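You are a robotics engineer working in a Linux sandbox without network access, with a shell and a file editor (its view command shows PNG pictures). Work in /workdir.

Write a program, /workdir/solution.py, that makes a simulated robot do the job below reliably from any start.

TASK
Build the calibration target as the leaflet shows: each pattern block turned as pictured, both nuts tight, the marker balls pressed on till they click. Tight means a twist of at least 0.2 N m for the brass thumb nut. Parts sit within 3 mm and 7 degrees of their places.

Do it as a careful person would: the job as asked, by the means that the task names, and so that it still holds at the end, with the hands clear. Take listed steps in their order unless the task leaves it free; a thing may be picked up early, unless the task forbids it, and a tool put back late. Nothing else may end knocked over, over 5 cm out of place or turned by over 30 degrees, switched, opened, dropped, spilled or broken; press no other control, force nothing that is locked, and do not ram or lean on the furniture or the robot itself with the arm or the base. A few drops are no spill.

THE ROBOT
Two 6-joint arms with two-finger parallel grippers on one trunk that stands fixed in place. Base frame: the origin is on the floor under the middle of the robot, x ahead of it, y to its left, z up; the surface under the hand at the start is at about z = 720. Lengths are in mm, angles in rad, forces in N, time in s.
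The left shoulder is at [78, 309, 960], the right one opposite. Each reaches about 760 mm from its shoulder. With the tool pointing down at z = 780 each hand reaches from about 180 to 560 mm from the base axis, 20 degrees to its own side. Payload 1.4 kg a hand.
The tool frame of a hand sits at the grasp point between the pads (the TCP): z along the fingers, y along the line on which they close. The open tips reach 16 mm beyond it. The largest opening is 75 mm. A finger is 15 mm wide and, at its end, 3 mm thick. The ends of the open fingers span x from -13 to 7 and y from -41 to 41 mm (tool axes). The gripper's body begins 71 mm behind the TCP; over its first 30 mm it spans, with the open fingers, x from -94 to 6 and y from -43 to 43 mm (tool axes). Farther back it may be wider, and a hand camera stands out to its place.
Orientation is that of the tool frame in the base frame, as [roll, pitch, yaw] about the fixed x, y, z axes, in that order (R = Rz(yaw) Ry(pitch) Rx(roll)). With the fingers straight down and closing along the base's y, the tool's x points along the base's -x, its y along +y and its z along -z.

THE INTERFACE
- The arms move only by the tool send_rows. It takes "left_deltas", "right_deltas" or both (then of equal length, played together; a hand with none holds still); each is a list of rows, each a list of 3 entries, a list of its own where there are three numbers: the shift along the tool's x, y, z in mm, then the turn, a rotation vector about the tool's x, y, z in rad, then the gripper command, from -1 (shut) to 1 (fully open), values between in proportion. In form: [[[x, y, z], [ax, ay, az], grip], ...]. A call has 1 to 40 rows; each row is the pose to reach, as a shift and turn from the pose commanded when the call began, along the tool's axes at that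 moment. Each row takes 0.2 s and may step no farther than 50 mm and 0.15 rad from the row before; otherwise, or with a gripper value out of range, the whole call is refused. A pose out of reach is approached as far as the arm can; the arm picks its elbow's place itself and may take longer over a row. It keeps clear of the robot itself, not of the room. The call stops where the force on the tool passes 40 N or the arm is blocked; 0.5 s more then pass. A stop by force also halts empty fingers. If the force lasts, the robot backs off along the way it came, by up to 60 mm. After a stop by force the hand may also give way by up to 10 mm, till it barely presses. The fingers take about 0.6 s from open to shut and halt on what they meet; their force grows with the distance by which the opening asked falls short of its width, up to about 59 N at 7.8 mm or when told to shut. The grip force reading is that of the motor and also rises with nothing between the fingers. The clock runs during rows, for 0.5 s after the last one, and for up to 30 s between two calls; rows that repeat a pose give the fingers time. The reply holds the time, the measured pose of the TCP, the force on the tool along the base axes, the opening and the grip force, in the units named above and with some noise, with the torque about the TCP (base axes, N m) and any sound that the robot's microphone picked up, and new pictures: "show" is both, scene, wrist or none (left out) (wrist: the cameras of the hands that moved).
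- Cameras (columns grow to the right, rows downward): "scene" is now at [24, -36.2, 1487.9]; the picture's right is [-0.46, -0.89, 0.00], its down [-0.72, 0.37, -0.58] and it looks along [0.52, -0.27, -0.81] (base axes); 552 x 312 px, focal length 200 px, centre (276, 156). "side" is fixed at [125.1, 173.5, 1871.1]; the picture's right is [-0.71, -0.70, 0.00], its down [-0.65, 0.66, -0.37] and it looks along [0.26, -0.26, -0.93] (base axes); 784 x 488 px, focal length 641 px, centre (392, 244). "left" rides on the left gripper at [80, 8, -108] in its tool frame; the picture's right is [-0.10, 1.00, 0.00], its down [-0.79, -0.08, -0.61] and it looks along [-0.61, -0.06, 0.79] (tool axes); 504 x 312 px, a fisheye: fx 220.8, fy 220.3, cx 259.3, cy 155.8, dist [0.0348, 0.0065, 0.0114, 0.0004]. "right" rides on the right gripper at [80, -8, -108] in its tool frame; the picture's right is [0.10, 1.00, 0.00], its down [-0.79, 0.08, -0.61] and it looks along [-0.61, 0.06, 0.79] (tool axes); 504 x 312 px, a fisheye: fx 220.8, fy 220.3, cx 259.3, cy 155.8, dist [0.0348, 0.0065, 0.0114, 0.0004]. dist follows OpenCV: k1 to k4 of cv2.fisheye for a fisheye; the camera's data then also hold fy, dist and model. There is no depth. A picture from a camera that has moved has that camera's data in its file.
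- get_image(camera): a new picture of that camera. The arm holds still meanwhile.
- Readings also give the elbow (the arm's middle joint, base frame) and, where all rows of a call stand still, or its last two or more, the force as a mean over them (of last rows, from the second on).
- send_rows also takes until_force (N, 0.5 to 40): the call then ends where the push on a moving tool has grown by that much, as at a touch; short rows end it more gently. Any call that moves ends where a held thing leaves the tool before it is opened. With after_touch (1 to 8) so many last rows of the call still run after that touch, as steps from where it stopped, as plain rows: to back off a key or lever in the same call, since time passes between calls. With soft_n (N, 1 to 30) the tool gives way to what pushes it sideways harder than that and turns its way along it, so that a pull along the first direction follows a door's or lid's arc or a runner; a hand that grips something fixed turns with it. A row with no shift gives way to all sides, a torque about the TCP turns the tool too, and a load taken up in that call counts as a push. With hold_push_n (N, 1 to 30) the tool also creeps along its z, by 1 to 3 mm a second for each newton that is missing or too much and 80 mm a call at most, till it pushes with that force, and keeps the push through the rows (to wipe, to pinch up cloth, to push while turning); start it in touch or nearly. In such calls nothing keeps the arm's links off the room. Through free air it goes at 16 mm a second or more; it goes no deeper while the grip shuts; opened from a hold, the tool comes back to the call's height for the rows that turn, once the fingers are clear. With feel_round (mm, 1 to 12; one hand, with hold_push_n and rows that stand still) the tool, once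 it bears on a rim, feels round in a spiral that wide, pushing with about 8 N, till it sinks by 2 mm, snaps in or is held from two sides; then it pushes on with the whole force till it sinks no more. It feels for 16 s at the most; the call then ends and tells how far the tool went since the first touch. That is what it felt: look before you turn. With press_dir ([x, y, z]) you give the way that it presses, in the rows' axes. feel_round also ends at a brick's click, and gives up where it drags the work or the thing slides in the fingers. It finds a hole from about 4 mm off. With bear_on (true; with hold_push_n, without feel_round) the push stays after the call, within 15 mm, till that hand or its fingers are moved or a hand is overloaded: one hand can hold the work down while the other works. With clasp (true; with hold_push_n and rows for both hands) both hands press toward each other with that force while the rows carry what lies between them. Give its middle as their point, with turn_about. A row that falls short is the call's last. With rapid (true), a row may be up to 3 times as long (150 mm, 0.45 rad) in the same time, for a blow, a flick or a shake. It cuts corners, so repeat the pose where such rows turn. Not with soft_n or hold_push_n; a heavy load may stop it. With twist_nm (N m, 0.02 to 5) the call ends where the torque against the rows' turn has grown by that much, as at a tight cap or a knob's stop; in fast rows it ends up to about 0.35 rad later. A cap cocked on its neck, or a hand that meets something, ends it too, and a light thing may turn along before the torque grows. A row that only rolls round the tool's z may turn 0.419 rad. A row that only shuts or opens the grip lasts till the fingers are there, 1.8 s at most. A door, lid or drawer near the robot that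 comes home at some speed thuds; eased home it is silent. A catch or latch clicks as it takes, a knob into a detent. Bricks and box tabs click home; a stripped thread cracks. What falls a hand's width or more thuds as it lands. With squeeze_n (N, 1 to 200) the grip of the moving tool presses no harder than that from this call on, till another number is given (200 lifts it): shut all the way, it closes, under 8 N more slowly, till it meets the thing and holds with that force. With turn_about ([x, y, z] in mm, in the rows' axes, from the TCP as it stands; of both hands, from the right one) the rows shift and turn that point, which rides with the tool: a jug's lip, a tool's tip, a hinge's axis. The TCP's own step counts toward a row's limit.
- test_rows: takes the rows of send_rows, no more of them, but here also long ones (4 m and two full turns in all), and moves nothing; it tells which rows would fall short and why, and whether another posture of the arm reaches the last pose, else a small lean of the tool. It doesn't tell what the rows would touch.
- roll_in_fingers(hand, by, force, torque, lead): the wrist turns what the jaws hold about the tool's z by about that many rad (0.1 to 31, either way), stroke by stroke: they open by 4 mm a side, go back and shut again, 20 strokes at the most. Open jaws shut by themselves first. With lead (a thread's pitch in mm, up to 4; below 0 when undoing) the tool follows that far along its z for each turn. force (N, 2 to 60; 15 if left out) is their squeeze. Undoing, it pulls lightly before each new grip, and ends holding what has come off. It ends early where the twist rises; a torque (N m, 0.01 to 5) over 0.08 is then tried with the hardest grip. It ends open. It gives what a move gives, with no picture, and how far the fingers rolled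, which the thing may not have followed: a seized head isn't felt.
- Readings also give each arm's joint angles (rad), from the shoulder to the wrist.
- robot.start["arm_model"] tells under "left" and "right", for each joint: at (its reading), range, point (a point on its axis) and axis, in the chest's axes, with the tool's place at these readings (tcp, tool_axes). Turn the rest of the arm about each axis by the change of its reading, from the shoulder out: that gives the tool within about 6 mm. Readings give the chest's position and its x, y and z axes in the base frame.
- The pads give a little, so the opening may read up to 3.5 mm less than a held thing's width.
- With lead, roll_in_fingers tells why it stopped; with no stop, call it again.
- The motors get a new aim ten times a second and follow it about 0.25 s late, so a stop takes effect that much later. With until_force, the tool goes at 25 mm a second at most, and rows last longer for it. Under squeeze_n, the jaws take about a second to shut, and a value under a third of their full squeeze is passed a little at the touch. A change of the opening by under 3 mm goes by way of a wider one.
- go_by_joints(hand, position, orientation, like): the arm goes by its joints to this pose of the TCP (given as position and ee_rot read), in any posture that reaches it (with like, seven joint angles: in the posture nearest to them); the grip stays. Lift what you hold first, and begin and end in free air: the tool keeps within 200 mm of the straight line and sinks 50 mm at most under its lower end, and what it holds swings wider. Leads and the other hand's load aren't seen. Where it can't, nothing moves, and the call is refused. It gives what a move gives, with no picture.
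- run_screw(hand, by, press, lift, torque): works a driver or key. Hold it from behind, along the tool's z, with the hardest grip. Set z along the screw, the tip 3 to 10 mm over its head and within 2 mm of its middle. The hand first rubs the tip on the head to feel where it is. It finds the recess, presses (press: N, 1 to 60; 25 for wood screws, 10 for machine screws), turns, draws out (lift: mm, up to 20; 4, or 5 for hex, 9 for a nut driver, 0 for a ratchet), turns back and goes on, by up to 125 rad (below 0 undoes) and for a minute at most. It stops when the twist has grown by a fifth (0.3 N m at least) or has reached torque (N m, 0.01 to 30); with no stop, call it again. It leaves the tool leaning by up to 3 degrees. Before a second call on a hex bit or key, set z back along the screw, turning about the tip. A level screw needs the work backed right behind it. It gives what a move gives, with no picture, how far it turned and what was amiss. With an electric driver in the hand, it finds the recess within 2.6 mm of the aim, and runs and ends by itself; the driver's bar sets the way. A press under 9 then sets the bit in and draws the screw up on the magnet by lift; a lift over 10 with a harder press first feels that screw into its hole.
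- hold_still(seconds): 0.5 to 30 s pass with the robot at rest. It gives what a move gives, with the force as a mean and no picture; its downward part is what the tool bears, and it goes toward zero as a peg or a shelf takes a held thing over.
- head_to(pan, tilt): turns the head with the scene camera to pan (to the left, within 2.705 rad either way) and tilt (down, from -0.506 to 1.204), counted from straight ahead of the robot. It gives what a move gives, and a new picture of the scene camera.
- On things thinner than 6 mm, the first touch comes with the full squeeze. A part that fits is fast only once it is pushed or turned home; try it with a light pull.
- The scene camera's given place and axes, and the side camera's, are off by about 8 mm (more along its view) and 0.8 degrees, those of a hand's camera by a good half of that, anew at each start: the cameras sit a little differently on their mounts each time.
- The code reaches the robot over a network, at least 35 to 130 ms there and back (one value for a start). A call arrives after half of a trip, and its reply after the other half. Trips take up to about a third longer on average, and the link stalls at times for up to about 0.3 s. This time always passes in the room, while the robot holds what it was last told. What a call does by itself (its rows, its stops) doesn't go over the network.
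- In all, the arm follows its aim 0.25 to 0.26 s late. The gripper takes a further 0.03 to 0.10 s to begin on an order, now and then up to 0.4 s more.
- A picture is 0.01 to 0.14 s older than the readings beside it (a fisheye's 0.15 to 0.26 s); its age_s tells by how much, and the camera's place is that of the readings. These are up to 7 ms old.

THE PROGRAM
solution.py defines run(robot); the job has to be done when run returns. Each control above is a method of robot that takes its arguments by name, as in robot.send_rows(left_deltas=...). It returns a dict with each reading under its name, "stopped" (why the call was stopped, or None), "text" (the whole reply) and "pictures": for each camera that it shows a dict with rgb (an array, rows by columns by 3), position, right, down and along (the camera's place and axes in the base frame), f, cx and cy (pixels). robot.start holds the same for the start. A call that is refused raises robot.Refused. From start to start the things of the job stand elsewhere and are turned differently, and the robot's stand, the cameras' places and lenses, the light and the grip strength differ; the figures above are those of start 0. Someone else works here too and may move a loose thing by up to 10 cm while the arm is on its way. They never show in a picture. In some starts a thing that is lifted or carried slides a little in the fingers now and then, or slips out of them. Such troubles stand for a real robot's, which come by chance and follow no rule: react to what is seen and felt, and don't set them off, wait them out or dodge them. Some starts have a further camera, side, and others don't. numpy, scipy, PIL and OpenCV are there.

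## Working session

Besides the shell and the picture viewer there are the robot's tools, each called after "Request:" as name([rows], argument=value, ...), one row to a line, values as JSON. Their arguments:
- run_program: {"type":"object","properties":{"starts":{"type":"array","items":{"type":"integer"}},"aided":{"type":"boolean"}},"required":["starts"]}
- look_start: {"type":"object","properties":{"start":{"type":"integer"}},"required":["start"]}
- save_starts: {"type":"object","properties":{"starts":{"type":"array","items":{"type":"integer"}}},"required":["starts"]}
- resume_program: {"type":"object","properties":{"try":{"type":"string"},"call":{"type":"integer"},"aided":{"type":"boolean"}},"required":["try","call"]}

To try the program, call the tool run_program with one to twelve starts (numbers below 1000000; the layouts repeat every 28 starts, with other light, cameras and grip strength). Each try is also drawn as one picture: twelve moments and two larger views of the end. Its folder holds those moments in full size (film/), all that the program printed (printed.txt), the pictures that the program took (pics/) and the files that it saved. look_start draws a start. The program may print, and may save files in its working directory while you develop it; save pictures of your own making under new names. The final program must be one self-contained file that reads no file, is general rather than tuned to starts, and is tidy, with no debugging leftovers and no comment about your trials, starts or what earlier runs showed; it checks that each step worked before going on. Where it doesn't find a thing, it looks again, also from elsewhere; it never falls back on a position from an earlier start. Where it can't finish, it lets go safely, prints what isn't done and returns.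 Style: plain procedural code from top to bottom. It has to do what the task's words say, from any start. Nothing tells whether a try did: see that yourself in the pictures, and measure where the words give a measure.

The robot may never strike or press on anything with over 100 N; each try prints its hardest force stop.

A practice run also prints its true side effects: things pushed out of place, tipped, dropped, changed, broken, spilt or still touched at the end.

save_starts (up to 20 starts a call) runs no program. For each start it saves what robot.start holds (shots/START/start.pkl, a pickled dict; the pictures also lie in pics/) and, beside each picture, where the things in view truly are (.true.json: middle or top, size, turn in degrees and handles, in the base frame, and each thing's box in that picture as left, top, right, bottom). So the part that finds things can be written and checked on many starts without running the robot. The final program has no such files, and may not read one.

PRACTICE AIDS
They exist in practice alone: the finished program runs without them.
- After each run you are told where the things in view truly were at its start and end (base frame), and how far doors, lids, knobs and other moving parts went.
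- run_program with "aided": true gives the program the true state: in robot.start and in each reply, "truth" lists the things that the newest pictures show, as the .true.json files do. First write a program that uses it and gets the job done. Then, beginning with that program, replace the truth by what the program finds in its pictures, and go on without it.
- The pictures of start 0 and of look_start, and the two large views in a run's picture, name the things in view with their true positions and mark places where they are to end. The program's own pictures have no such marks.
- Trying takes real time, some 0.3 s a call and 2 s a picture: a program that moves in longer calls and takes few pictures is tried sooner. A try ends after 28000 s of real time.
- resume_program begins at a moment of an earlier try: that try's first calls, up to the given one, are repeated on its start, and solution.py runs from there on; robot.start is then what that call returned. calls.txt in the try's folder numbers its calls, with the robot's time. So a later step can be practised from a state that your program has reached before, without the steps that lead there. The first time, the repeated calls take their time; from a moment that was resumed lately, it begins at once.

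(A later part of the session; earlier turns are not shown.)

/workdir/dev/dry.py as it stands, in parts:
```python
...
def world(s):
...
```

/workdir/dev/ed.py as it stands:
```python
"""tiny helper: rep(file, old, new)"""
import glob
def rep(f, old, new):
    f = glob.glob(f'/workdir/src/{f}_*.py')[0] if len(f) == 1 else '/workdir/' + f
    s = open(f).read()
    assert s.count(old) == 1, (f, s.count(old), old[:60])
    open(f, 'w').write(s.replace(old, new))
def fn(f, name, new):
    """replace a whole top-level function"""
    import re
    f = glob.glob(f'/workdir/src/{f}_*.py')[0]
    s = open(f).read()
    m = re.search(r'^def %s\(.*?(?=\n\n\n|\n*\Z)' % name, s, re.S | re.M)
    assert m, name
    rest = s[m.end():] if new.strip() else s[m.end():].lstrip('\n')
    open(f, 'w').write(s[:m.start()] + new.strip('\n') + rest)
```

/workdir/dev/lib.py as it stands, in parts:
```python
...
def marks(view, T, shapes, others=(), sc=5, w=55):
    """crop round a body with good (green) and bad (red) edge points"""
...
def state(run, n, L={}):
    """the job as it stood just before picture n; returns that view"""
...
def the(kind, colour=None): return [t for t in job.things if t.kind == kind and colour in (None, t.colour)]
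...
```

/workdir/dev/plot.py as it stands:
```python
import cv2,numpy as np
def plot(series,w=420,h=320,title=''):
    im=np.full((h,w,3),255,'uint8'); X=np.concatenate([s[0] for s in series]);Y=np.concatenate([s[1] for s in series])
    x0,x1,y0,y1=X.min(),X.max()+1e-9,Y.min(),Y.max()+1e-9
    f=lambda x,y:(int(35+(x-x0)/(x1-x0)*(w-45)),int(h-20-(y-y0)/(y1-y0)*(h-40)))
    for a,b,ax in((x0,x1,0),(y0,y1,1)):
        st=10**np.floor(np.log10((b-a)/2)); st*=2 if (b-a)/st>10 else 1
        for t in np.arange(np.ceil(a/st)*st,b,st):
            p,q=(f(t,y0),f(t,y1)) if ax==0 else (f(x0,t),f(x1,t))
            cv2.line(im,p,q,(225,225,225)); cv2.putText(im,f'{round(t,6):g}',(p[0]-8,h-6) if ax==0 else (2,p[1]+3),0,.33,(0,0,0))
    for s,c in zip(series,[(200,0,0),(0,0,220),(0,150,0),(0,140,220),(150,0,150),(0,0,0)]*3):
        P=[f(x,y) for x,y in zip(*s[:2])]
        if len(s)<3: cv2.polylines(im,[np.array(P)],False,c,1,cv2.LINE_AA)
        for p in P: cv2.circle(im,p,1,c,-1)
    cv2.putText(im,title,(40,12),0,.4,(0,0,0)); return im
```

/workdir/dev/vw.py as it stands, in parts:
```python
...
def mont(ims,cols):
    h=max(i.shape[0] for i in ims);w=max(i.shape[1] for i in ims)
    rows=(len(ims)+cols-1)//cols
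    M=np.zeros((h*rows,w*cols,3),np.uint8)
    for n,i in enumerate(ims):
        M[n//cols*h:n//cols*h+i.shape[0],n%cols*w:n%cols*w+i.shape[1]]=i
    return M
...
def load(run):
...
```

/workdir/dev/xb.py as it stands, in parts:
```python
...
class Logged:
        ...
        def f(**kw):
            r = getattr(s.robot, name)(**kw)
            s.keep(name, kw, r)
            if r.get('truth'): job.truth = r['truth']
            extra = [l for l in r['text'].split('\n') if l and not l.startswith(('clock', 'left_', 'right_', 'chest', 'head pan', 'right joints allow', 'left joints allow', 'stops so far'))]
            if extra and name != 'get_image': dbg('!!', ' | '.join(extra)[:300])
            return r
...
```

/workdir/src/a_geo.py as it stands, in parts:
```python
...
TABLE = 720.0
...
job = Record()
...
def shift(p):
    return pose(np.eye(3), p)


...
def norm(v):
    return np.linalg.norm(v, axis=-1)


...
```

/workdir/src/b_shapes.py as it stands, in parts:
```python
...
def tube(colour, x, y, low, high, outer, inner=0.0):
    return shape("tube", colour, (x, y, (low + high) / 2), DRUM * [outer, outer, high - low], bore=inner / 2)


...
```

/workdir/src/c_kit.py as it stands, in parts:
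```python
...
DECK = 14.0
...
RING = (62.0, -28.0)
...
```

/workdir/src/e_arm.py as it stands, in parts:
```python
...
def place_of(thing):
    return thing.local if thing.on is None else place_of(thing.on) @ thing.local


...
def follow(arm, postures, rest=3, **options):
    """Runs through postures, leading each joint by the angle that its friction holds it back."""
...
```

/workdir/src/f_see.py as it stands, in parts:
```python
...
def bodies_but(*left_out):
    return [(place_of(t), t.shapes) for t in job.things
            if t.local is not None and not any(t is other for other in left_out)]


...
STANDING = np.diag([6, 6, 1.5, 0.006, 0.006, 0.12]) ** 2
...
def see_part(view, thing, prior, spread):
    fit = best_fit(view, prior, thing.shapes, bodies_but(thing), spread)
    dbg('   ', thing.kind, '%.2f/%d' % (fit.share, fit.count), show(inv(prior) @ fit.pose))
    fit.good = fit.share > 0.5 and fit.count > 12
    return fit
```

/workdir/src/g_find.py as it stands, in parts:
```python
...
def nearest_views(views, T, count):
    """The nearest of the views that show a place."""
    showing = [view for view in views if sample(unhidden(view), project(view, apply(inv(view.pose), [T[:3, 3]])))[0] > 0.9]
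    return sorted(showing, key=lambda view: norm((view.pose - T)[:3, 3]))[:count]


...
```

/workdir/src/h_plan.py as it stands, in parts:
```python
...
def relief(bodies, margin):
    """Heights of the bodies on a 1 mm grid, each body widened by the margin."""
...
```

Request:
run_program(starts=[1,10,26])

```text
start 1: the program ran to its end; ended at 502 s after 280 calls; force stops 0; side effects: none; picture: runs/026_start1/film.png
truly, at the start (base frame, mm): green pattern block middle [396.0, -400.0, 732.0], turned 96.0 degrees; white pattern block middle [384.0, 83.0, 732.0], turned -109.0 degrees; orange pattern block middle [559.0, -202.0, 732.0], turned 65.0 degrees; purple pattern block middle [360.0, 17.0, 732.0], turned -13.0 degrees; yellow pattern block middle [378.0, -80.0, 732.0], turned 101.0 degrees; striped scale bar middle [291.0, -199.0, 727.0], turned -94.0 degrees; round bubble level middle [559.0, -320.0, 729.0], turned -122.0 degrees; blue marker post middle [490.0, 319.0, 773.0], turned 16.0 degrees; red marker post middle [460.0, 421.0, 761.0], turned 16.0 degrees; black marker post middle [520.0, 217.0, 786.0], turned 16.0 degrees; red marker post middle [475.0, 370.0, 761.0], turned 16.0 degrees; blue marker post middle [505.0, 268.0, 773.0], turned 16.0 degrees; brass thumb nut middle [507.0, -255.0, 728.0], turned -74.0 degrees; brass thumb nut middle [477.0, -201.0, 728.0], turned -43.0 degrees; marker ball middle [399.0, 403.0, 744.0], turned 16.0 degrees; marker ball middle [414.0, 352.0, 744.0], turned 16.0 degrees
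truly, at the end (base frame, mm): green pattern block middle [396.0, -400.0, 732.0], turned 96.0 degrees; white pattern block middle [384.0, 83.0, 732.0], turned -109.0 degrees; orange pattern block middle [559.0, -202.0, 732.0], turned 65.0 degrees; purple pattern block middle [360.0, 17.0, 732.0], turned -13.0 degrees; yellow pattern block middle [378.0, -80.0, 732.0], turned 101.0 degrees; striped scale bar middle [291.0, -199.0, 727.0], turned -94.0 degrees; round bubble level middle [559.0, -320.0, 729.0], turned -122.0 degrees; blue marker post middle [490.0, 319.0, 773.0], turned 16.0 degrees; red marker post middle [460.0, 421.0, 761.0], turned 16.0 degrees; black marker post middle [520.0, 217.0, 786.0], turned 16.0 degrees; red marker post middle [475.0, 370.0, 761.0], turned 16.0 degrees; blue marker post middle [505.0, 268.0, 773.0], turned 16.0 degrees; brass thumb nut middle [507.0, -255.0, 728.0], turned -74.0 degrees; brass thumb nut middle [477.0, -201.0, 728.0], turned -43.0 degrees; marker ball middle [399.0, 403.0, 744.0], turned 16.0 degrees; marker ball middle [414.0, 352.0, 744.0], turned 16.0 degrees

start 10: the program ran to its end; ended at 479 s after 280 calls; force stops 0; side effects: none; picture: runs/026_start10/film.png
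truly, at the start (base frame, mm): green pattern block middle [350.0, 167.0, 732.0], turned -118.0 degrees; white pattern block middle [268.0, -211.0, 732.0], turned 115.0 degrees; orange pattern block middle [579.0, -323.0, 732.0], turned -170.0 degrees; purple pattern block middle [505.0, 229.0, 732.0], turned 126.0 degrees; yellow pattern block middle [581.0, -155.0, 732.0], turned 170.0 degrees; striped scale bar middle [335.0, -8.0, 727.0], turned -118.0 degrees; round bubble level middle [521.0, -239.0, 729.0], turned -43.0 degrees; blue marker post middle [386.0, 369.0, 773.0], turned -9.0 degrees; red marker post middle [402.0, 474.0, 761.0], turned -9.0 degrees; black marker post middle [370.0, 264.0, 786.0], turned -9.0 degrees; red marker post middle [394.0, 421.0, 761.0], turned -9.0 degrees; blue marker post middle [378.0, 317.0, 773.0], turned -9.0 degrees; brass thumb nut middle [464.0, -268.0, 728.0], turned -77.0 degrees; brass thumb nut middle [502.0, -120.0, 728.0], turned -154.0 degrees; marker ball middle [339.0, 483.0, 744.0], turned -9.0 degrees; marker ball middle [331.0, 431.0, 744.0], turned -9.0 degrees
truly, at the end (base frame, mm): green pattern block middle [350.0, 167.0, 732.0], turned -118.0 degrees; white pattern block middle [268.0, -211.0, 732.0], turned 115.0 degrees; orange pattern block middle [579.0, -323.0, 732.0], turned -170.0 degrees; purple pattern block middle [505.0, 229.0, 732.0], turned 126.0 degrees; yellow pattern block middle [581.0, -155.0, 732.0], turned 170.0 degrees; striped scale bar middle [335.0, -8.0, 727.0], turned -118.0 degrees; round bubble level middle [521.0, -239.0, 729.0], turned -43.0 degrees; blue marker post middle [386.0, 369.0, 773.0], turned -9.0 degrees; red marker post middle [402.0, 474.0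, 761.0], turned -9.0 degrees; black marker post middle [370.0, 264.0, 786.0], turned -9.0 degrees; red marker post middle [394.0, 421.0, 761.0], turned -9.0 degrees; blue marker post middle [378.0, 317.0, 773.0], turned -9.0 degrees; brass thumb nut middle [464.0, -268.0, 728.0], turned -77.0 degrees; brass thumb nut middle [502.0, -120.0, 728.0], turned -154.0 degrees; marker ball middle [339.0, 483.0, 744.0], turned -9.0 degrees; marker ball middle [331.0, 431.0, 744.0], turned -9.0 degrees

start 26: the program ran to its end; ended at 498 s after 280 calls; force stops 0; side effects: none; picture: runs/026_start26/film.png
truly, at the start (base frame, mm): green pattern block middle [370.0, -19.0, 732.0], turned 54.0 degrees; white pattern block middle [498.0, -362.0, 732.0], turned -96.0 degrees; orange pattern block middle [376.0, -393.0, 732.0], turned -178.0 degrees; purple pattern block middle [561.0, -249.0, 732.0], turned 72.0 degrees; yellow pattern block middle [395.0, -90.0, 732.0], turned 154.0 degrees; striped scale bar middle [278.0, 61.0, 727.0], turned 79.0 degrees; round bubble level middle [414.0, -166.0, 729.0], turned -159.0 degrees; blue marker post middle [506.0, 239.0, 773.0], turned -3.0 degrees; red marker post middle [511.0, 345.0, 761.0], turned -3.0 degrees; black marker post middle [501.0, 134.0, 786.0], turned -3.0 degrees; red marker post middle [509.0, 292.0, 761.0], turned -3.0 degrees; blue marker post middle [504.0, 187.0, 773.0], turned -3.0 degrees; brass thumb nut middle [337.0, -166.0, 728.0], turned 143.0 degrees; brass thumb nut middle [457.0, -225.0, 728.0], turned 56.0 degrees; marker ball middle [447.0, 349.0, 744.0], turned -3.0 degrees; marker ball middle [445.0, 296.0, 744.0], turned -3.0 degrees
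truly, at the end (base frame, mm): green pattern block middle [370.0, -19.0, 732.0], turned 54.0 degrees; white pattern block middle [498.0, -362.0, 732.0], turned -96.0 degrees; orange pattern block middle [376.0, -393.0, 732.0], turned -178.0 degrees; purple pattern block middle [561.0, -249.0, 732.0], turned 72.0 degrees; yellow pattern block middle [395.0, -90.0, 732.0], turned 154.0 degrees; striped scale bar middle [278.0, 61.0, 727.0], turned 79.0 degrees; round bubble level middle [414.0, -166.0, 729.0], turned -159.0 degrees; blue marker post middle [506.0, 239.0, 773.0], turned -3.0 degrees; red marker post middle [511.0, 345.0, 761.0], turned -3.0 degrees; black marker post middle [501.0, 134.0, 786.0], turned -3.0 degrees; red marker post middle [509.0, 292.0, 761.0], turned -3.0 degrees; blue marker post middle [504.0, 187.0, 773.0], turned -3.0 degrees; brass thumb nut middle [337.0, -166.0, 728.0], turned 143.0 degrees; brass thumb nut middle [457.0, -225.0, 728.0], turned 56.0 degrees; marker ball middle [447.0, 349.0, 744.0], turned -3.0 degrees; marker ball middle [445.0, 296.0, 744.0], turned -3.0 degrees
```

```bash
cd /workdir && cat > tmp/a.py <<'E'
import pickle,glob,numpy as np,sys
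O=sum([pickle.load(open(f,'rb')) for f in glob.glob(f'runs/0{sys.argv[1]}_*/out.pkl')],[])
print('elbow',np.percentile([o[1] for o in O],[0,25,50,75,100]).round(2))
for m in sorted({o[0] for o in O}):
    A=np.array([o[2] for o in O if o[0]==m])
    print(m,len(A),' | '.join(' '.join('%.1f'%x for x in r) for r in np.sqrt((A**2).mean(0))),' mean',A.mean(0)[[0,-1]].round(1).tolist())
E
python3 tmp/a.py 26
```

```text
elbow [1.12 1.32 1.45 1.55 1.7 ]
0 27 1.2 1.0 1.1 | 1.1 0.7 1.3 | 1.2 0.4 1.0 | 0.9 0.3 1.4 | 1.3 0.4 1.2  mean [[-0.6, -0.3, 0.3], [0.1, 0.1, 0.5]]
1 27 1.1 0.8 1.3 | 0.9 1.4 1.1 | 1.1 1.1 1.2 | 1.1 1.2 1.1 | 1.5 1.4 1.3  mean [[-0.5, 0.1, 0.5], [0.6, -0.0, 0.3]]
2 27 0.7 0.9 1.1 | 1.1 0.6 1.6 | 1.5 0.4 1.8 | 1.3 0.2 1.7 | 1.3 0.3 1.0  mean [[-0.4, 0.0, 0.2], [0.0, 0.1, 0.3]]
3 27 1.0 0.9 1.0 | 1.1 0.7 1.3 | 1.5 0.5 1.4 | 1.6 0.6 1.3 | 1.5 0.6 1.3  mean [[-0.2, -0.3, 0.3], [0.3, -0.1, 0.6]]
4 27 0.8 0.7 1.2 | 0.7 0.5 1.1 | 0.7 0.5 0.9 | 0.7 0.3 1.1 | 0.9 0.3 1.1  mean [[-0.4, -0.1, 0.3], [-0.4, 0.0, -0.1]]
```

```bash
cd /workdir && export OMP_NUM_THREADS=1 OPENBLAS_NUM_THREADS=1
cat >> dev/lib.py <<'E'
def top(title='', k=.62):
    h = relief(bodies_but(), 1)[50:750, 200:1330]; im = cv2.applyColorMap(np.clip((h - TABLE) * 5, 0, 255).astype('uint8'), cv2.COLORMAP_VIRIDIS)[::-1, ::-1].copy()
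    for t in job.things:
        if t.local is not None and t.kind in ('block', 'nut', 'level', 'bar'):
            p = place_of(t); cv2.putText(im, t.colour[:2], (int(580 - p[1, 3]) - 12, int(850 - p[0, 3]) + 5), 0, .7, (0, 0, 255), 2)
    for s in (1, -1):
        for r in (500, 680): cv2.circle(im, (580 - 300 * s, 790), r, (200, 200, 200), 1)
    im = cv2.resize(im, None, fx=k, fy=k, interpolation=cv2.INTER_AREA); cv2.putText(im, str(title), (5, 20), 0, .7, (255, 255, 255), 2); return im
E
cat > tmp/a.py <<'E'
exec(open('dev/dry.py').read().split("if __name__")[0])
ims=[]
for s in (7,9,19,23): world(s); ims.append(top(s))
L=load('25_2'); n=max(i for i,e in enumerate(L) if e['name']=='get_image'); state('25_2',n); ims.append(top('25_2'))
cv2.imwrite('tmp/v.png',mont(ims,3))
E
python3 tmp/a.py
```

```text
(no output)
```

View /workdir/tmp/v.png

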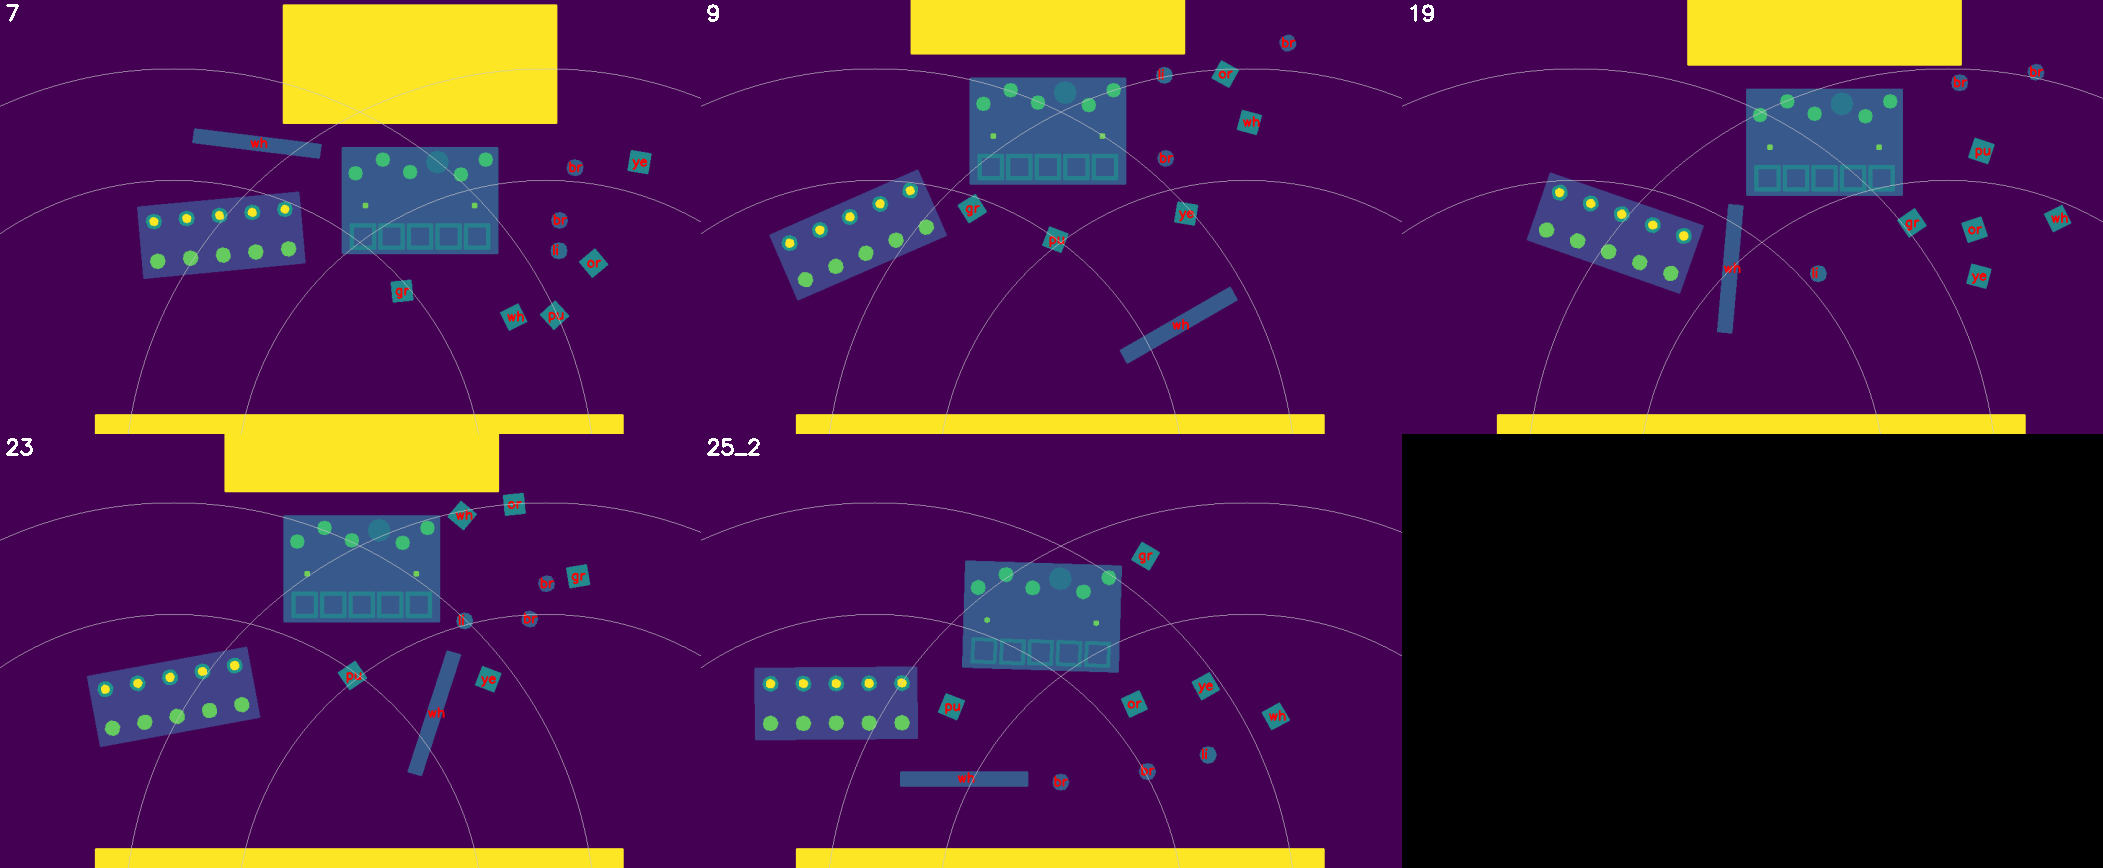

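```bash
cd /workdir && export OMP_NUM_THREADS=1 OPENBLAS_NUM_THREADS=1; cat > tmp/a.py <<'E'
exec(open('dev/lib.py').read())
ims=[]
for run,n,k,c in (('25_24',728,'level',None),('25_26',758,'level',None),('25_26',870,'post','red')):
    L=load(run); n=min(i for i,e in enumerate(L) if e['name']=='get_image' and i>=n)
    v=state(run,n); t=min(the(k,c),key=lambda t:norm((place_of(t)-v.pose)[:3,3])); f=see_part(v,t,place_of(t),STANDING)
    sh=t.shapes+[tube('white',0,0,18,18.1,8)] if k=='level' else t.shapes
    ims.append(marks(v,f.pose,sh,sc=5,w=36))
L=load('25_24'); P=[i for i,e in enumerate(L) if e['name']=='get_image' and 740<i<796]
V=[state('25_24',n) for n in P]; T=place_of(job.plate)@shift([*RING,DECK])
for v in nearest_views(V,T,2): ims.append(marks(v,T,[tube('plate',0,0,0,9,1)],sc=5,w=36))
cv2.imwrite('tmp/v.png',mont(ims,5))
E
python3 tmp/a.py
```

```text
(no output)
```

View /workdir/tmp/v.png

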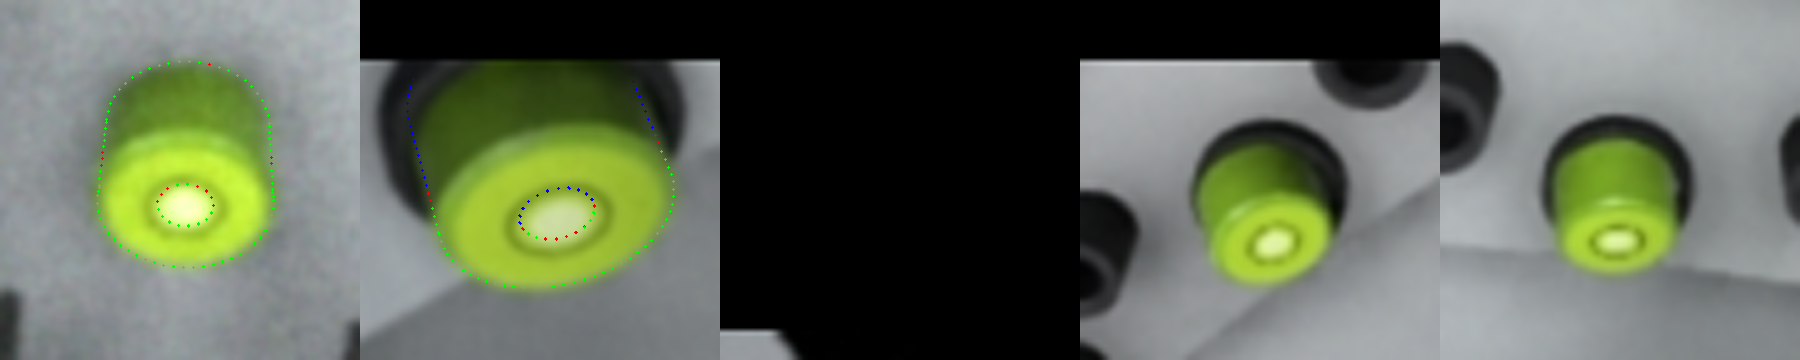

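```bash
cd /workdir; wc -l src/*.py dev/xb.py dev/lib.py dev/dry.py dev/ed.py; cat mk.sh; cat src/a_geo.py src/b_shapes.py src/c_kit.py
```

```text
  150 src/a_geo.py
  121 src/b_shapes.py
   88 src/c_kit.py
  149 src/d_vis.py
  134 src/e_arm.py
  110 src/f_see.py
  104 src/g_find.py
  262 src/h_plan.py
   88 src/i_survey.py
  353 src/j_do.py
   34 dev/xb.py
  100 dev/lib.py
   35 dev/dry.py
   16 dev/ed.py
 1744 total
#!/bin/bash
cat /workdir/src/[a-z]_*.py /workdir/dev/xb.py "$@" > /workdir/solution.py
"""Builds the calibration target with two soft arms, guided by the cameras on their hands.

Lengths are in mm and angles in rad. A pose is a 4 x 4 matrix in the base frame; a thing's
frame lies in the middle of its underside.
"""
from itertools import combinations, product
from types import SimpleNamespace as Record

import cv2
import numpy as np
from scipy.linalg import block_diag
from scipy.optimize import linear_sum_assignment
from scipy.spatial import ConvexHull
from scipy.spatial.transform import Rotation

TABLE = 720.0
SIDE = {"left": 1.0, "right": -1.0}
X, Y, Z = np.eye(3)
job = Record()


class Setback(Exception):
    """A step didn't work and has to be begun again."""


# ---------------------------------------------------------------- poses

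def rx(a):
    c, s = np.cos(a), np.sin(a)
    return np.array([[1, 0, 0], [0, c, -s], [0, s, c]])


def ry(a):
    c, s = np.cos(a), np.sin(a)
    return np.array([[c, 0, s], [0, 1, 0], [-s, 0, c]])


def rz(a):
    c, s = np.cos(a), np.sin(a)
    return np.array([[c, -s, 0], [s, c, 0], [0, 0, 1]])


def pose(R, p=(0, 0, 0)):
    T = np.eye(4)
    T[:3, :3] = R
    T[:3, 3] = p
    return T


def shift(p):
    return pose(np.eye(3), p)


def on_table(x, y, yaw):
    return pose(rz(yaw), [x, y, TABLE])


def inv(T):
    return pose(T[:3, :3].T, -T[:3, :3].T @ T[:3, 3])


def apply(T, P):
    return np.asarray(P, float) @ T[:3, :3].T + T[:3, 3]


def twist(v):
    return pose(cv2.Rodrigues(np.array(v[3:], float))[0], v[:3])


def untwist(T):
    return np.r_[T[:3, 3], Rotation.from_matrix(T[:3, :3]).as_rotvec()]


def yaw_of(T):
    return np.arctan2(T[1, 0] - T[0, 1], T[0, 0] + T[1, 1])


def settled(T):
    return on_table(*T[:2, 3], yaw_of(T))


def lean_of(T):
    return np.arccos(np.clip(T[2, 2], -1, 1))


def wrap(a):
    return (a + np.pi) % (2 * np.pi) - np.pi


def norm(v):
    return np.linalg.norm(v, axis=-1)


def slopes(f, x, step=1e-4):
    """Jacobian of f at x."""
    base = f(x)
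    return np.array([(f(x + step * e) - base) / step for e in np.eye(len(x))]).T


# ---------------------------------------------------------------- the arms' geometry

UPPER_ARM, FOREARM, WRIST = 264.0, np.hypot(245.0, 60.0), 74.0
FOREARM_BEND = np.arctan2(60.0, 245.0)
WRIST_TO_TOOL = np.array([44.0, 0, 166.3])
JOINT_LOW = np.array([-2.55, -1.536, 0.24, -1.536, -1.536, -2.059])
JOINT_HIGH = np.array([2.55, 2.059, 3.054, 1.536, 1.536, 2.059])
DOWN = np.diag([-1.0, 1.0, -1.0])


def shoulder(hand):
    return np.array([60.0, 300 * SIDE[hand], 960.0])


def forward(hand, q):
    pitch, fore = q[1] + q[2] + q[3], q[1] + q[2] - FOREARM_BEND
    out = 20 + UPPER_ARM * np.sin(q[1]) + FOREARM * np.sin(fore) + WRIST * np.sin(pitch)
    up = UPPER_ARM * np.cos(q[1]) + FOREARM * np.cos(fore) + WRIST * np.cos(pitch)
    R = rz(q[0]) @ ry(pitch - np.pi) @ rx(q[4]) @ rz(q[5]) @ DOWN
    return pose(R, shoulder(hand) + rz(q[0]) @ [out, 0, up] + R @ WRIST_TO_TOOL)


def backward(hand, T):
    """Joint angles for a tool pose; out of reach, the elbow comes out straight."""
    R = T[:3, :3]
    w = T[:3, 3] - R @ WRIST_TO_TOOL - shoulder(hand)
    swing = np.arctan2(w[1], w[0])
    M = rz(-swing) @ R @ DOWN
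    lean = np.arctan2(M[0, 2], M[2, 2])
    out, up = np.hypot(w[0], w[1]) - 20 + WRIST * np.sin(lean), w[2] + WRIST * np.cos(lean)
    bend = np.arccos(np.clip((out ** 2 + up ** 2 - UPPER_ARM ** 2 - FOREARM ** 2) / (2 * UPPER_ARM * FOREARM), -1, 1))
    upper = np.arctan2(out, up) - np.arctan2(FOREARM * np.sin(bend), UPPER_ARM + FOREARM * np.cos(bend))
    elbow = bend + FOREARM_BEND
    return np.array([swing, upper, elbow, lean + np.pi - upper - elbow,
                     -np.arcsin(np.clip(M[1, 2], -1, 1)), np.arctan2(M[1, 0], M[1, 1])])


def room_to_move(q):
    """How far (rad) a posture is from the joints' ends and from a straight elbow."""
    return min((q - JOINT_LOW).min(), (JOINT_HIGH - q).min(), (q[2] - FOREARM_BEND) / 4)


def tool_pose(p, heading, tilt):
    """The tool at p, its fingers tilted from straight down toward the heading."""
    return pose(rz(heading) @ ry(-tilt) @ DOWN, p)


def bearing(hand, p):
    return np.arctan2(p[1] - shoulder(hand)[1], p[0] - shoulder(hand)[0])


# ---------------------------------------------------------------- shapes

COLOURS = {
    "table": (125, 128, 130), "plate": (125, 128, 130), "black": (28, 28, 30), "steel": (190, 190, 195),
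    "white": (190, 192, 192), "green": (25, 110, 60), "orange": (185, 90, 30), "purple": (115, 70, 165),
    "yellow": (175, 145, 25), "brass": (140, 105, 30), "lime": (125, 165, 35), "wood": (150, 110, 65),
    "red": (140, 30, 30), "blue": (30, 65, 145), "pearl": (175, 177, 177),
}
NAMES = list(COLOURS)
PALETTE = np.array(list(COLOURS.values()), float)
DRUM = np.array([rz(k * np.pi / 6) @ [1, 0, z] for k in range(12) for z in (-1, 1)]) / 2


def shape(kind, colour, centre, corners, **more):
    return Record(kind=kind, colour=NAMES.index(colour), centre=np.array(centre, float), corners=corners,
                  half=corners.max(0), radius=norm(corners).max(), **more)


def solid(colour, corners):
    """The convex body with these corners."""
    corners = np.array(corners, float)
    centre = (corners.min(0) + corners.max(0)) / 2
    corners -= centre
    planes = np.unique(ConvexHull(corners).equations.round(7), axis=0)
    touch = (np.abs(corners @ planes[:, :3].T + planes[:, 3]) < 1e-3).astype(int)
    lines = corners[np.argwhere(np.triu(touch @ touch.T >= 2, 1))]
    if np.ptp(corners[:, 2]) < 1:
        lines = lines[lines[:, :, 2].min(1) > 0]
    return shape("solid", colour, centre, corners, planes=planes, lines=lines)


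def box(colour, x, y, low, high, length, width):
    return solid(colour, list(product((x - length / 2, x + length / 2), (y - width / 2, y + width / 2), (low, high))))


def tube(colour, x, y, low, high, outer, inner=0.0):
    return shape("tube", colour, (x, y, (low + high) / 2), DRUM * [outer, outer, high - low], bore=inner / 2)


def sphere(colour, x, y, z, diameter):
    return shape("sphere", colour, (x, y, z), DRUM * diameter)


def corners_of(shapes):
    return np.concatenate([part.centre + part.corners for part in shapes])


def moved_shapes(shapes, by):
    return [Record(**{**vars(part), "centre": part.centre + by}) for part in shapes]


def hit(part, eye, d):
    """Distance along each ray to a shape; inf for a miss."""
    o, h = eye - part.centre, part.half
    if part.kind == "sphere":
        b = d @ o
        q = b * b - o @ o + h[0] ** 2
        return np.where((q > 0) & (b < 0), -b - np.sqrt(np.abs(q)), np.inf)
    if part.kind == "solid":
        rate = d @ part.planes[:, :3].T + 1e-12
        t = -(part.planes[:, :3] @ o + part.planes[:, 3]) / rate
        near, far = np.where(rate < 0, t, -np.inf).max(1), np.where(rate > 0, t, np.inf).min(1)
        return np.where((near < far) & (near > 0), near, np.inf)
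    flat, rise = d[:, 0] ** 2 + d[:, 1] ** 2 + 1e-12, d[:, 2] + 1e-12
    middle = -(d[:, :2] @ o[:2]) / flat
    q = middle ** 2 - (o[:2] @ o[:2] - h[0] ** 2) / flat
    near = np.maximum(middle - np.sqrt(np.abs(q)), -o[2] / rise - h[2] / np.abs(rise))
    far = np.minimum(middle + np.sqrt(np.abs(q)), -o[2] / rise + h[2] / np.abs(rise))
    bore = np.sqrt(np.maximum(q - (h[0] ** 2 - part.bore ** 2) / flat, 0))
    near = np.where(np.abs(near - middle) < bore, middle + bore, near)
    return np.where((q > 0) & (near < far) & (near > 0), near, np.inf)


def cast(camera, bodies, d):
    """Distance, colour and body that each of a camera's rays meets first. Bodies are pairs of pose and shapes."""
    depth, colour, owner = np.full(len(d), np.inf), np.zeros(len(d), int), np.full(len(d), -1)
    for n, (T, shapes) in enumerate(bodies):
        local = inv(T) @ camera
        eye, ways = local[:3, 3], d @ local[:3, :3].T
        for part in shapes:
            to = part.centre - eye
            clear = to @ to - part.radius ** 2
            near = np.flatnonzero(ways @ to > np.sqrt(clear)) if clear > 0 else np.arange(len(d))
            if len(near):
                t = hit(part, eye, ways[near])
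                first = t < depth[near]
                depth[near[first]], colour[near[first]], owner[near[first]] = t[first], part.colour, n
    return depth, colour, owner


def shape_edges(part, eye, focal):
    """Points about two pixels apart along a shape's edges and outlines, with their tangents."""
    o, h = eye - part.centre, part.half
    step = 2.0 * norm(o) / focal
    lines, circles = [], []
    if part.kind == "solid":
        lines = part.lines
    elif part.kind == "tube":
        circles = [(Z * z, X, Y, r) for z in (-h[2], h[2]) for r in (h[0], part.bore) if r > 0]
        spread = np.arccos(min(1.0, h[0] / max(np.hypot(o[0], o[1]), 1e-6)))
        rims = [rz(np.arctan2(o[1], o[0]) + s * spread) @ X * h[0] for s in (-1, 1)]
        lines = [(p - Z * h[2], p + Z * h[2]) for p in rims]
    else:
        u = np.cross(o, [0.01, 0.02, 1.0])
        v = np.cross(o, u)
        share = h[0] ** 2 / (o @ o)
        circles = [(o * share, u / norm(u), v / norm(v), h[0] * np.sqrt(max(1 - share, 0)))]
    points, tangents = [], []
    for a, b in lines:
        length = np.sqrt((b - a) @ (b - a))
        n = int(length / step)
        points.append((a + b) / 2 + (np.arange(n) - (n - 1) / 2)[:, None] * (b - a) * (step / length))
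        tangents.append(np.ones((n, 1)) * (b - a) / length)
    for middle, u, v, r in circles:
        n = max(8, int(2 * np.pi * r / step))
        a = np.arange(n)[:, None] * (2 * np.pi / n)
        points.append(middle + r * (np.cos(a) * u + np.sin(a) * v))
        tangents.append(np.cos(a) * v - np.sin(a) * u)
    return part.centre + np.concatenate(points), np.concatenate(tangents)


# ---------------------------------------------------------------- the kit, as the leaflet shows it

DECK = 14.0
PATTERNS = {"green": "111100100", "white": "010010111", "orange": "111100111",
            "purple": "001111001", "yellow": "001011111"}
POCKETS = [(-58.0, 92.0 - 46 * k) for k in range(5)]
SOCKETS = [("blue", 44.0, 104.0), ("red", 66.0, 60.0), ("black", 46.0, 16.0),
           ("red", 42.0, -66.0), ("blue", 66.0, -106.0)]
RING = (62.0, -28.0)
STUDS = [(-8.0, 88.0), (-8.0, -88.0)]
STUD_TOP = 40.0
SHAFT = {"black": 105.0, "blue": 80.0, "red": 55.0}
PIN = 7.0
RACK_PITCH, RACK_ROW, RACK_TOP = 53.0, 32.0, 10.0

# width: across the grip; sides: ways to grip it, seen from above; alike: turns in which it looks the same;
# rim: how far above its seat it enters; rest: how far above its seat it comes to rest by itself.
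KINDS = {
    "bar": Record(width=22.0, sides=2, alike=2, rim=26.0, rest=0.0),
    "nut": Record(width=24.5, sides=24, alike=24, rim=12.0, rest=5.5),
    "block": Record(width=31.5, sides=4, alike=1, rim=8.0, rest=0.0),
    "level": Record(width=25.5, sides=24, alike=24, rim=6.0, rest=0.0),
    "post": Record(width=12.0, sides=24, alike=24, rim=21.0, rest=0.0),
    "ball": Record(width=21.0, sides=24, alike=24, rim=7.0, rest=0.0),
}


def leaflet_steps():
    """Every part's seat on the plate, in the leaflet's order; short posts come before tall ones."""
    sockets = sorted(SOCKETS, key=lambda socket: (SHAFT[socket[0]], socket[2]))
    seats = [("bar", "white", STUDS[0][0], 0, 0)] + [("nut", "brass", x, y, 14) for x, y in STUDS]
    seats += [("block", colour, x, y, 0) for colour, (x, y) in zip(PATTERNS, POCKETS)] + [("level", "lime", *RING, 0)]
    seats += [("post", colour, x, y, 0) for colour, x, y in sockets]
    seats += [("ball", "pearl", x, y, SHAFT[colour]) for colour, x, y in sockets]
    return [Record(kind=kind, colour=colour, on=job.plate, local=shift([x, y, DECK + z]), part=None,
                   filled=False, done=False)
            for kind, colour, x, y, z in seats]


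def plate_shapes():
    shapes = [box("plate", 0, 0, 0, DECK, 170, 250), tube("black", *RING, DECK, DECK + 6, 34, 27.3)]
    for (x, y), s in product(POCKETS, (-18, 18)):
        shapes += [box("black", x + s, y, DECK, DECK + 8, 3, 39), box("black", x, y + s, DECK, DECK + 8, 33, 3)]
    shapes += [tube("black", x, y, DECK, DECK + 21, 21, 12.8) for _, x, y in SOCKETS]
    return shapes + [tube("plate", x, y, DECK, STUD_TOP, 6) for x, y in STUDS]


def rack_shapes():
    holders = [tube("wood", RACK_ROW, k * RACK_PITCH, RACK_TOP, RACK_TOP + 17, 23) for k in range(-2, 3)]
    return [box("wood", 0, 0, 0, RACK_TOP, 114, 260)] + holders


def part_shapes(kind, colour):
    if kind == "bar":
        stripes = [box("black", 0, 20 * k, 14, 14.2, 16, 10) for k in range(-3, 4)]
        holes = [tube("black", 0, y, 14, 14.02, 7.4) for _, y in STUDS]
        return [box(colour, 0, 0, 0, 14, 22, 204)] + stripes + holes
    if kind == "block":
        cells = [box("black", (1 - k // 3) * 7.8, (1 - k % 3) * 7.8, 24, 24.2, 7.81, 7.81)
                 for k in range(9) if PATTERNS[colour][k] == "1"]
        return [box(colour, 0, 0, 0, 24, 31.4, 31.4)] + cells
    if kind == "nut":
        return [tube(colour, 0, 0, 4.7, 15, 24.5, 6), tube(colour, 0, 0, 0, 4.7, 14, 6)]
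    if kind == "level":
        return [tube(colour, 0, 0, 0, 18, 25)]
    if kind == "post":
        return [tube(colour, 0, 0, 0, SHAFT[colour], 12), tube("plate", 0, 0, SHAFT[colour], SHAFT[colour] + PIN, 4.5)]
    return [sphere(colour, 0, 0, 18, 22), tube("black", 0, 0, 0, 10.5, 16)]


def finger_shapes(side):
    """One finger, in the tool's axes from the middle of its pad."""
    tip = [(-7.2, 0, 14.7), (-7.2, 2.6, 14.7), (4.7, 0, 17.5), (6, 0, 16.7), (6, 2.6, 16.7)]
    knuckle = [(6, 0, -10.6), (6, 7.5, -10.6), (-28.7, 0.8, -10.6), (-28.7, 7.5, -10.6)]
    root = [(6, 25.9, -55.5), (6, 2.5, -68), (6, 26, -68), (-77, 2.5, -68), (-77, 26, -68)]
    return [solid("black", np.array(corners) * [1, side, 1]) for corners in (tip + knuckle, knuckle + root)]


FINGERS = {side: finger_shapes(side) for side in (-1, 1)}
LEAFLET = [box("white", 250 + high / 4, 0, 0, high, 280, 420) for high in range(40, 321, 40)]
HAND = [box("black", -44, 0, -200, -71, 100, 86), box("black", 40, 0, -140, -112, 80, 24),
        box("black", 86, 0, -130, -99, 30, 40)]


def finger_bodies(T, gap):
    return [(T @ shift(Y * side * gap / 2), shapes) for side, shapes in FINGERS.items()]
```

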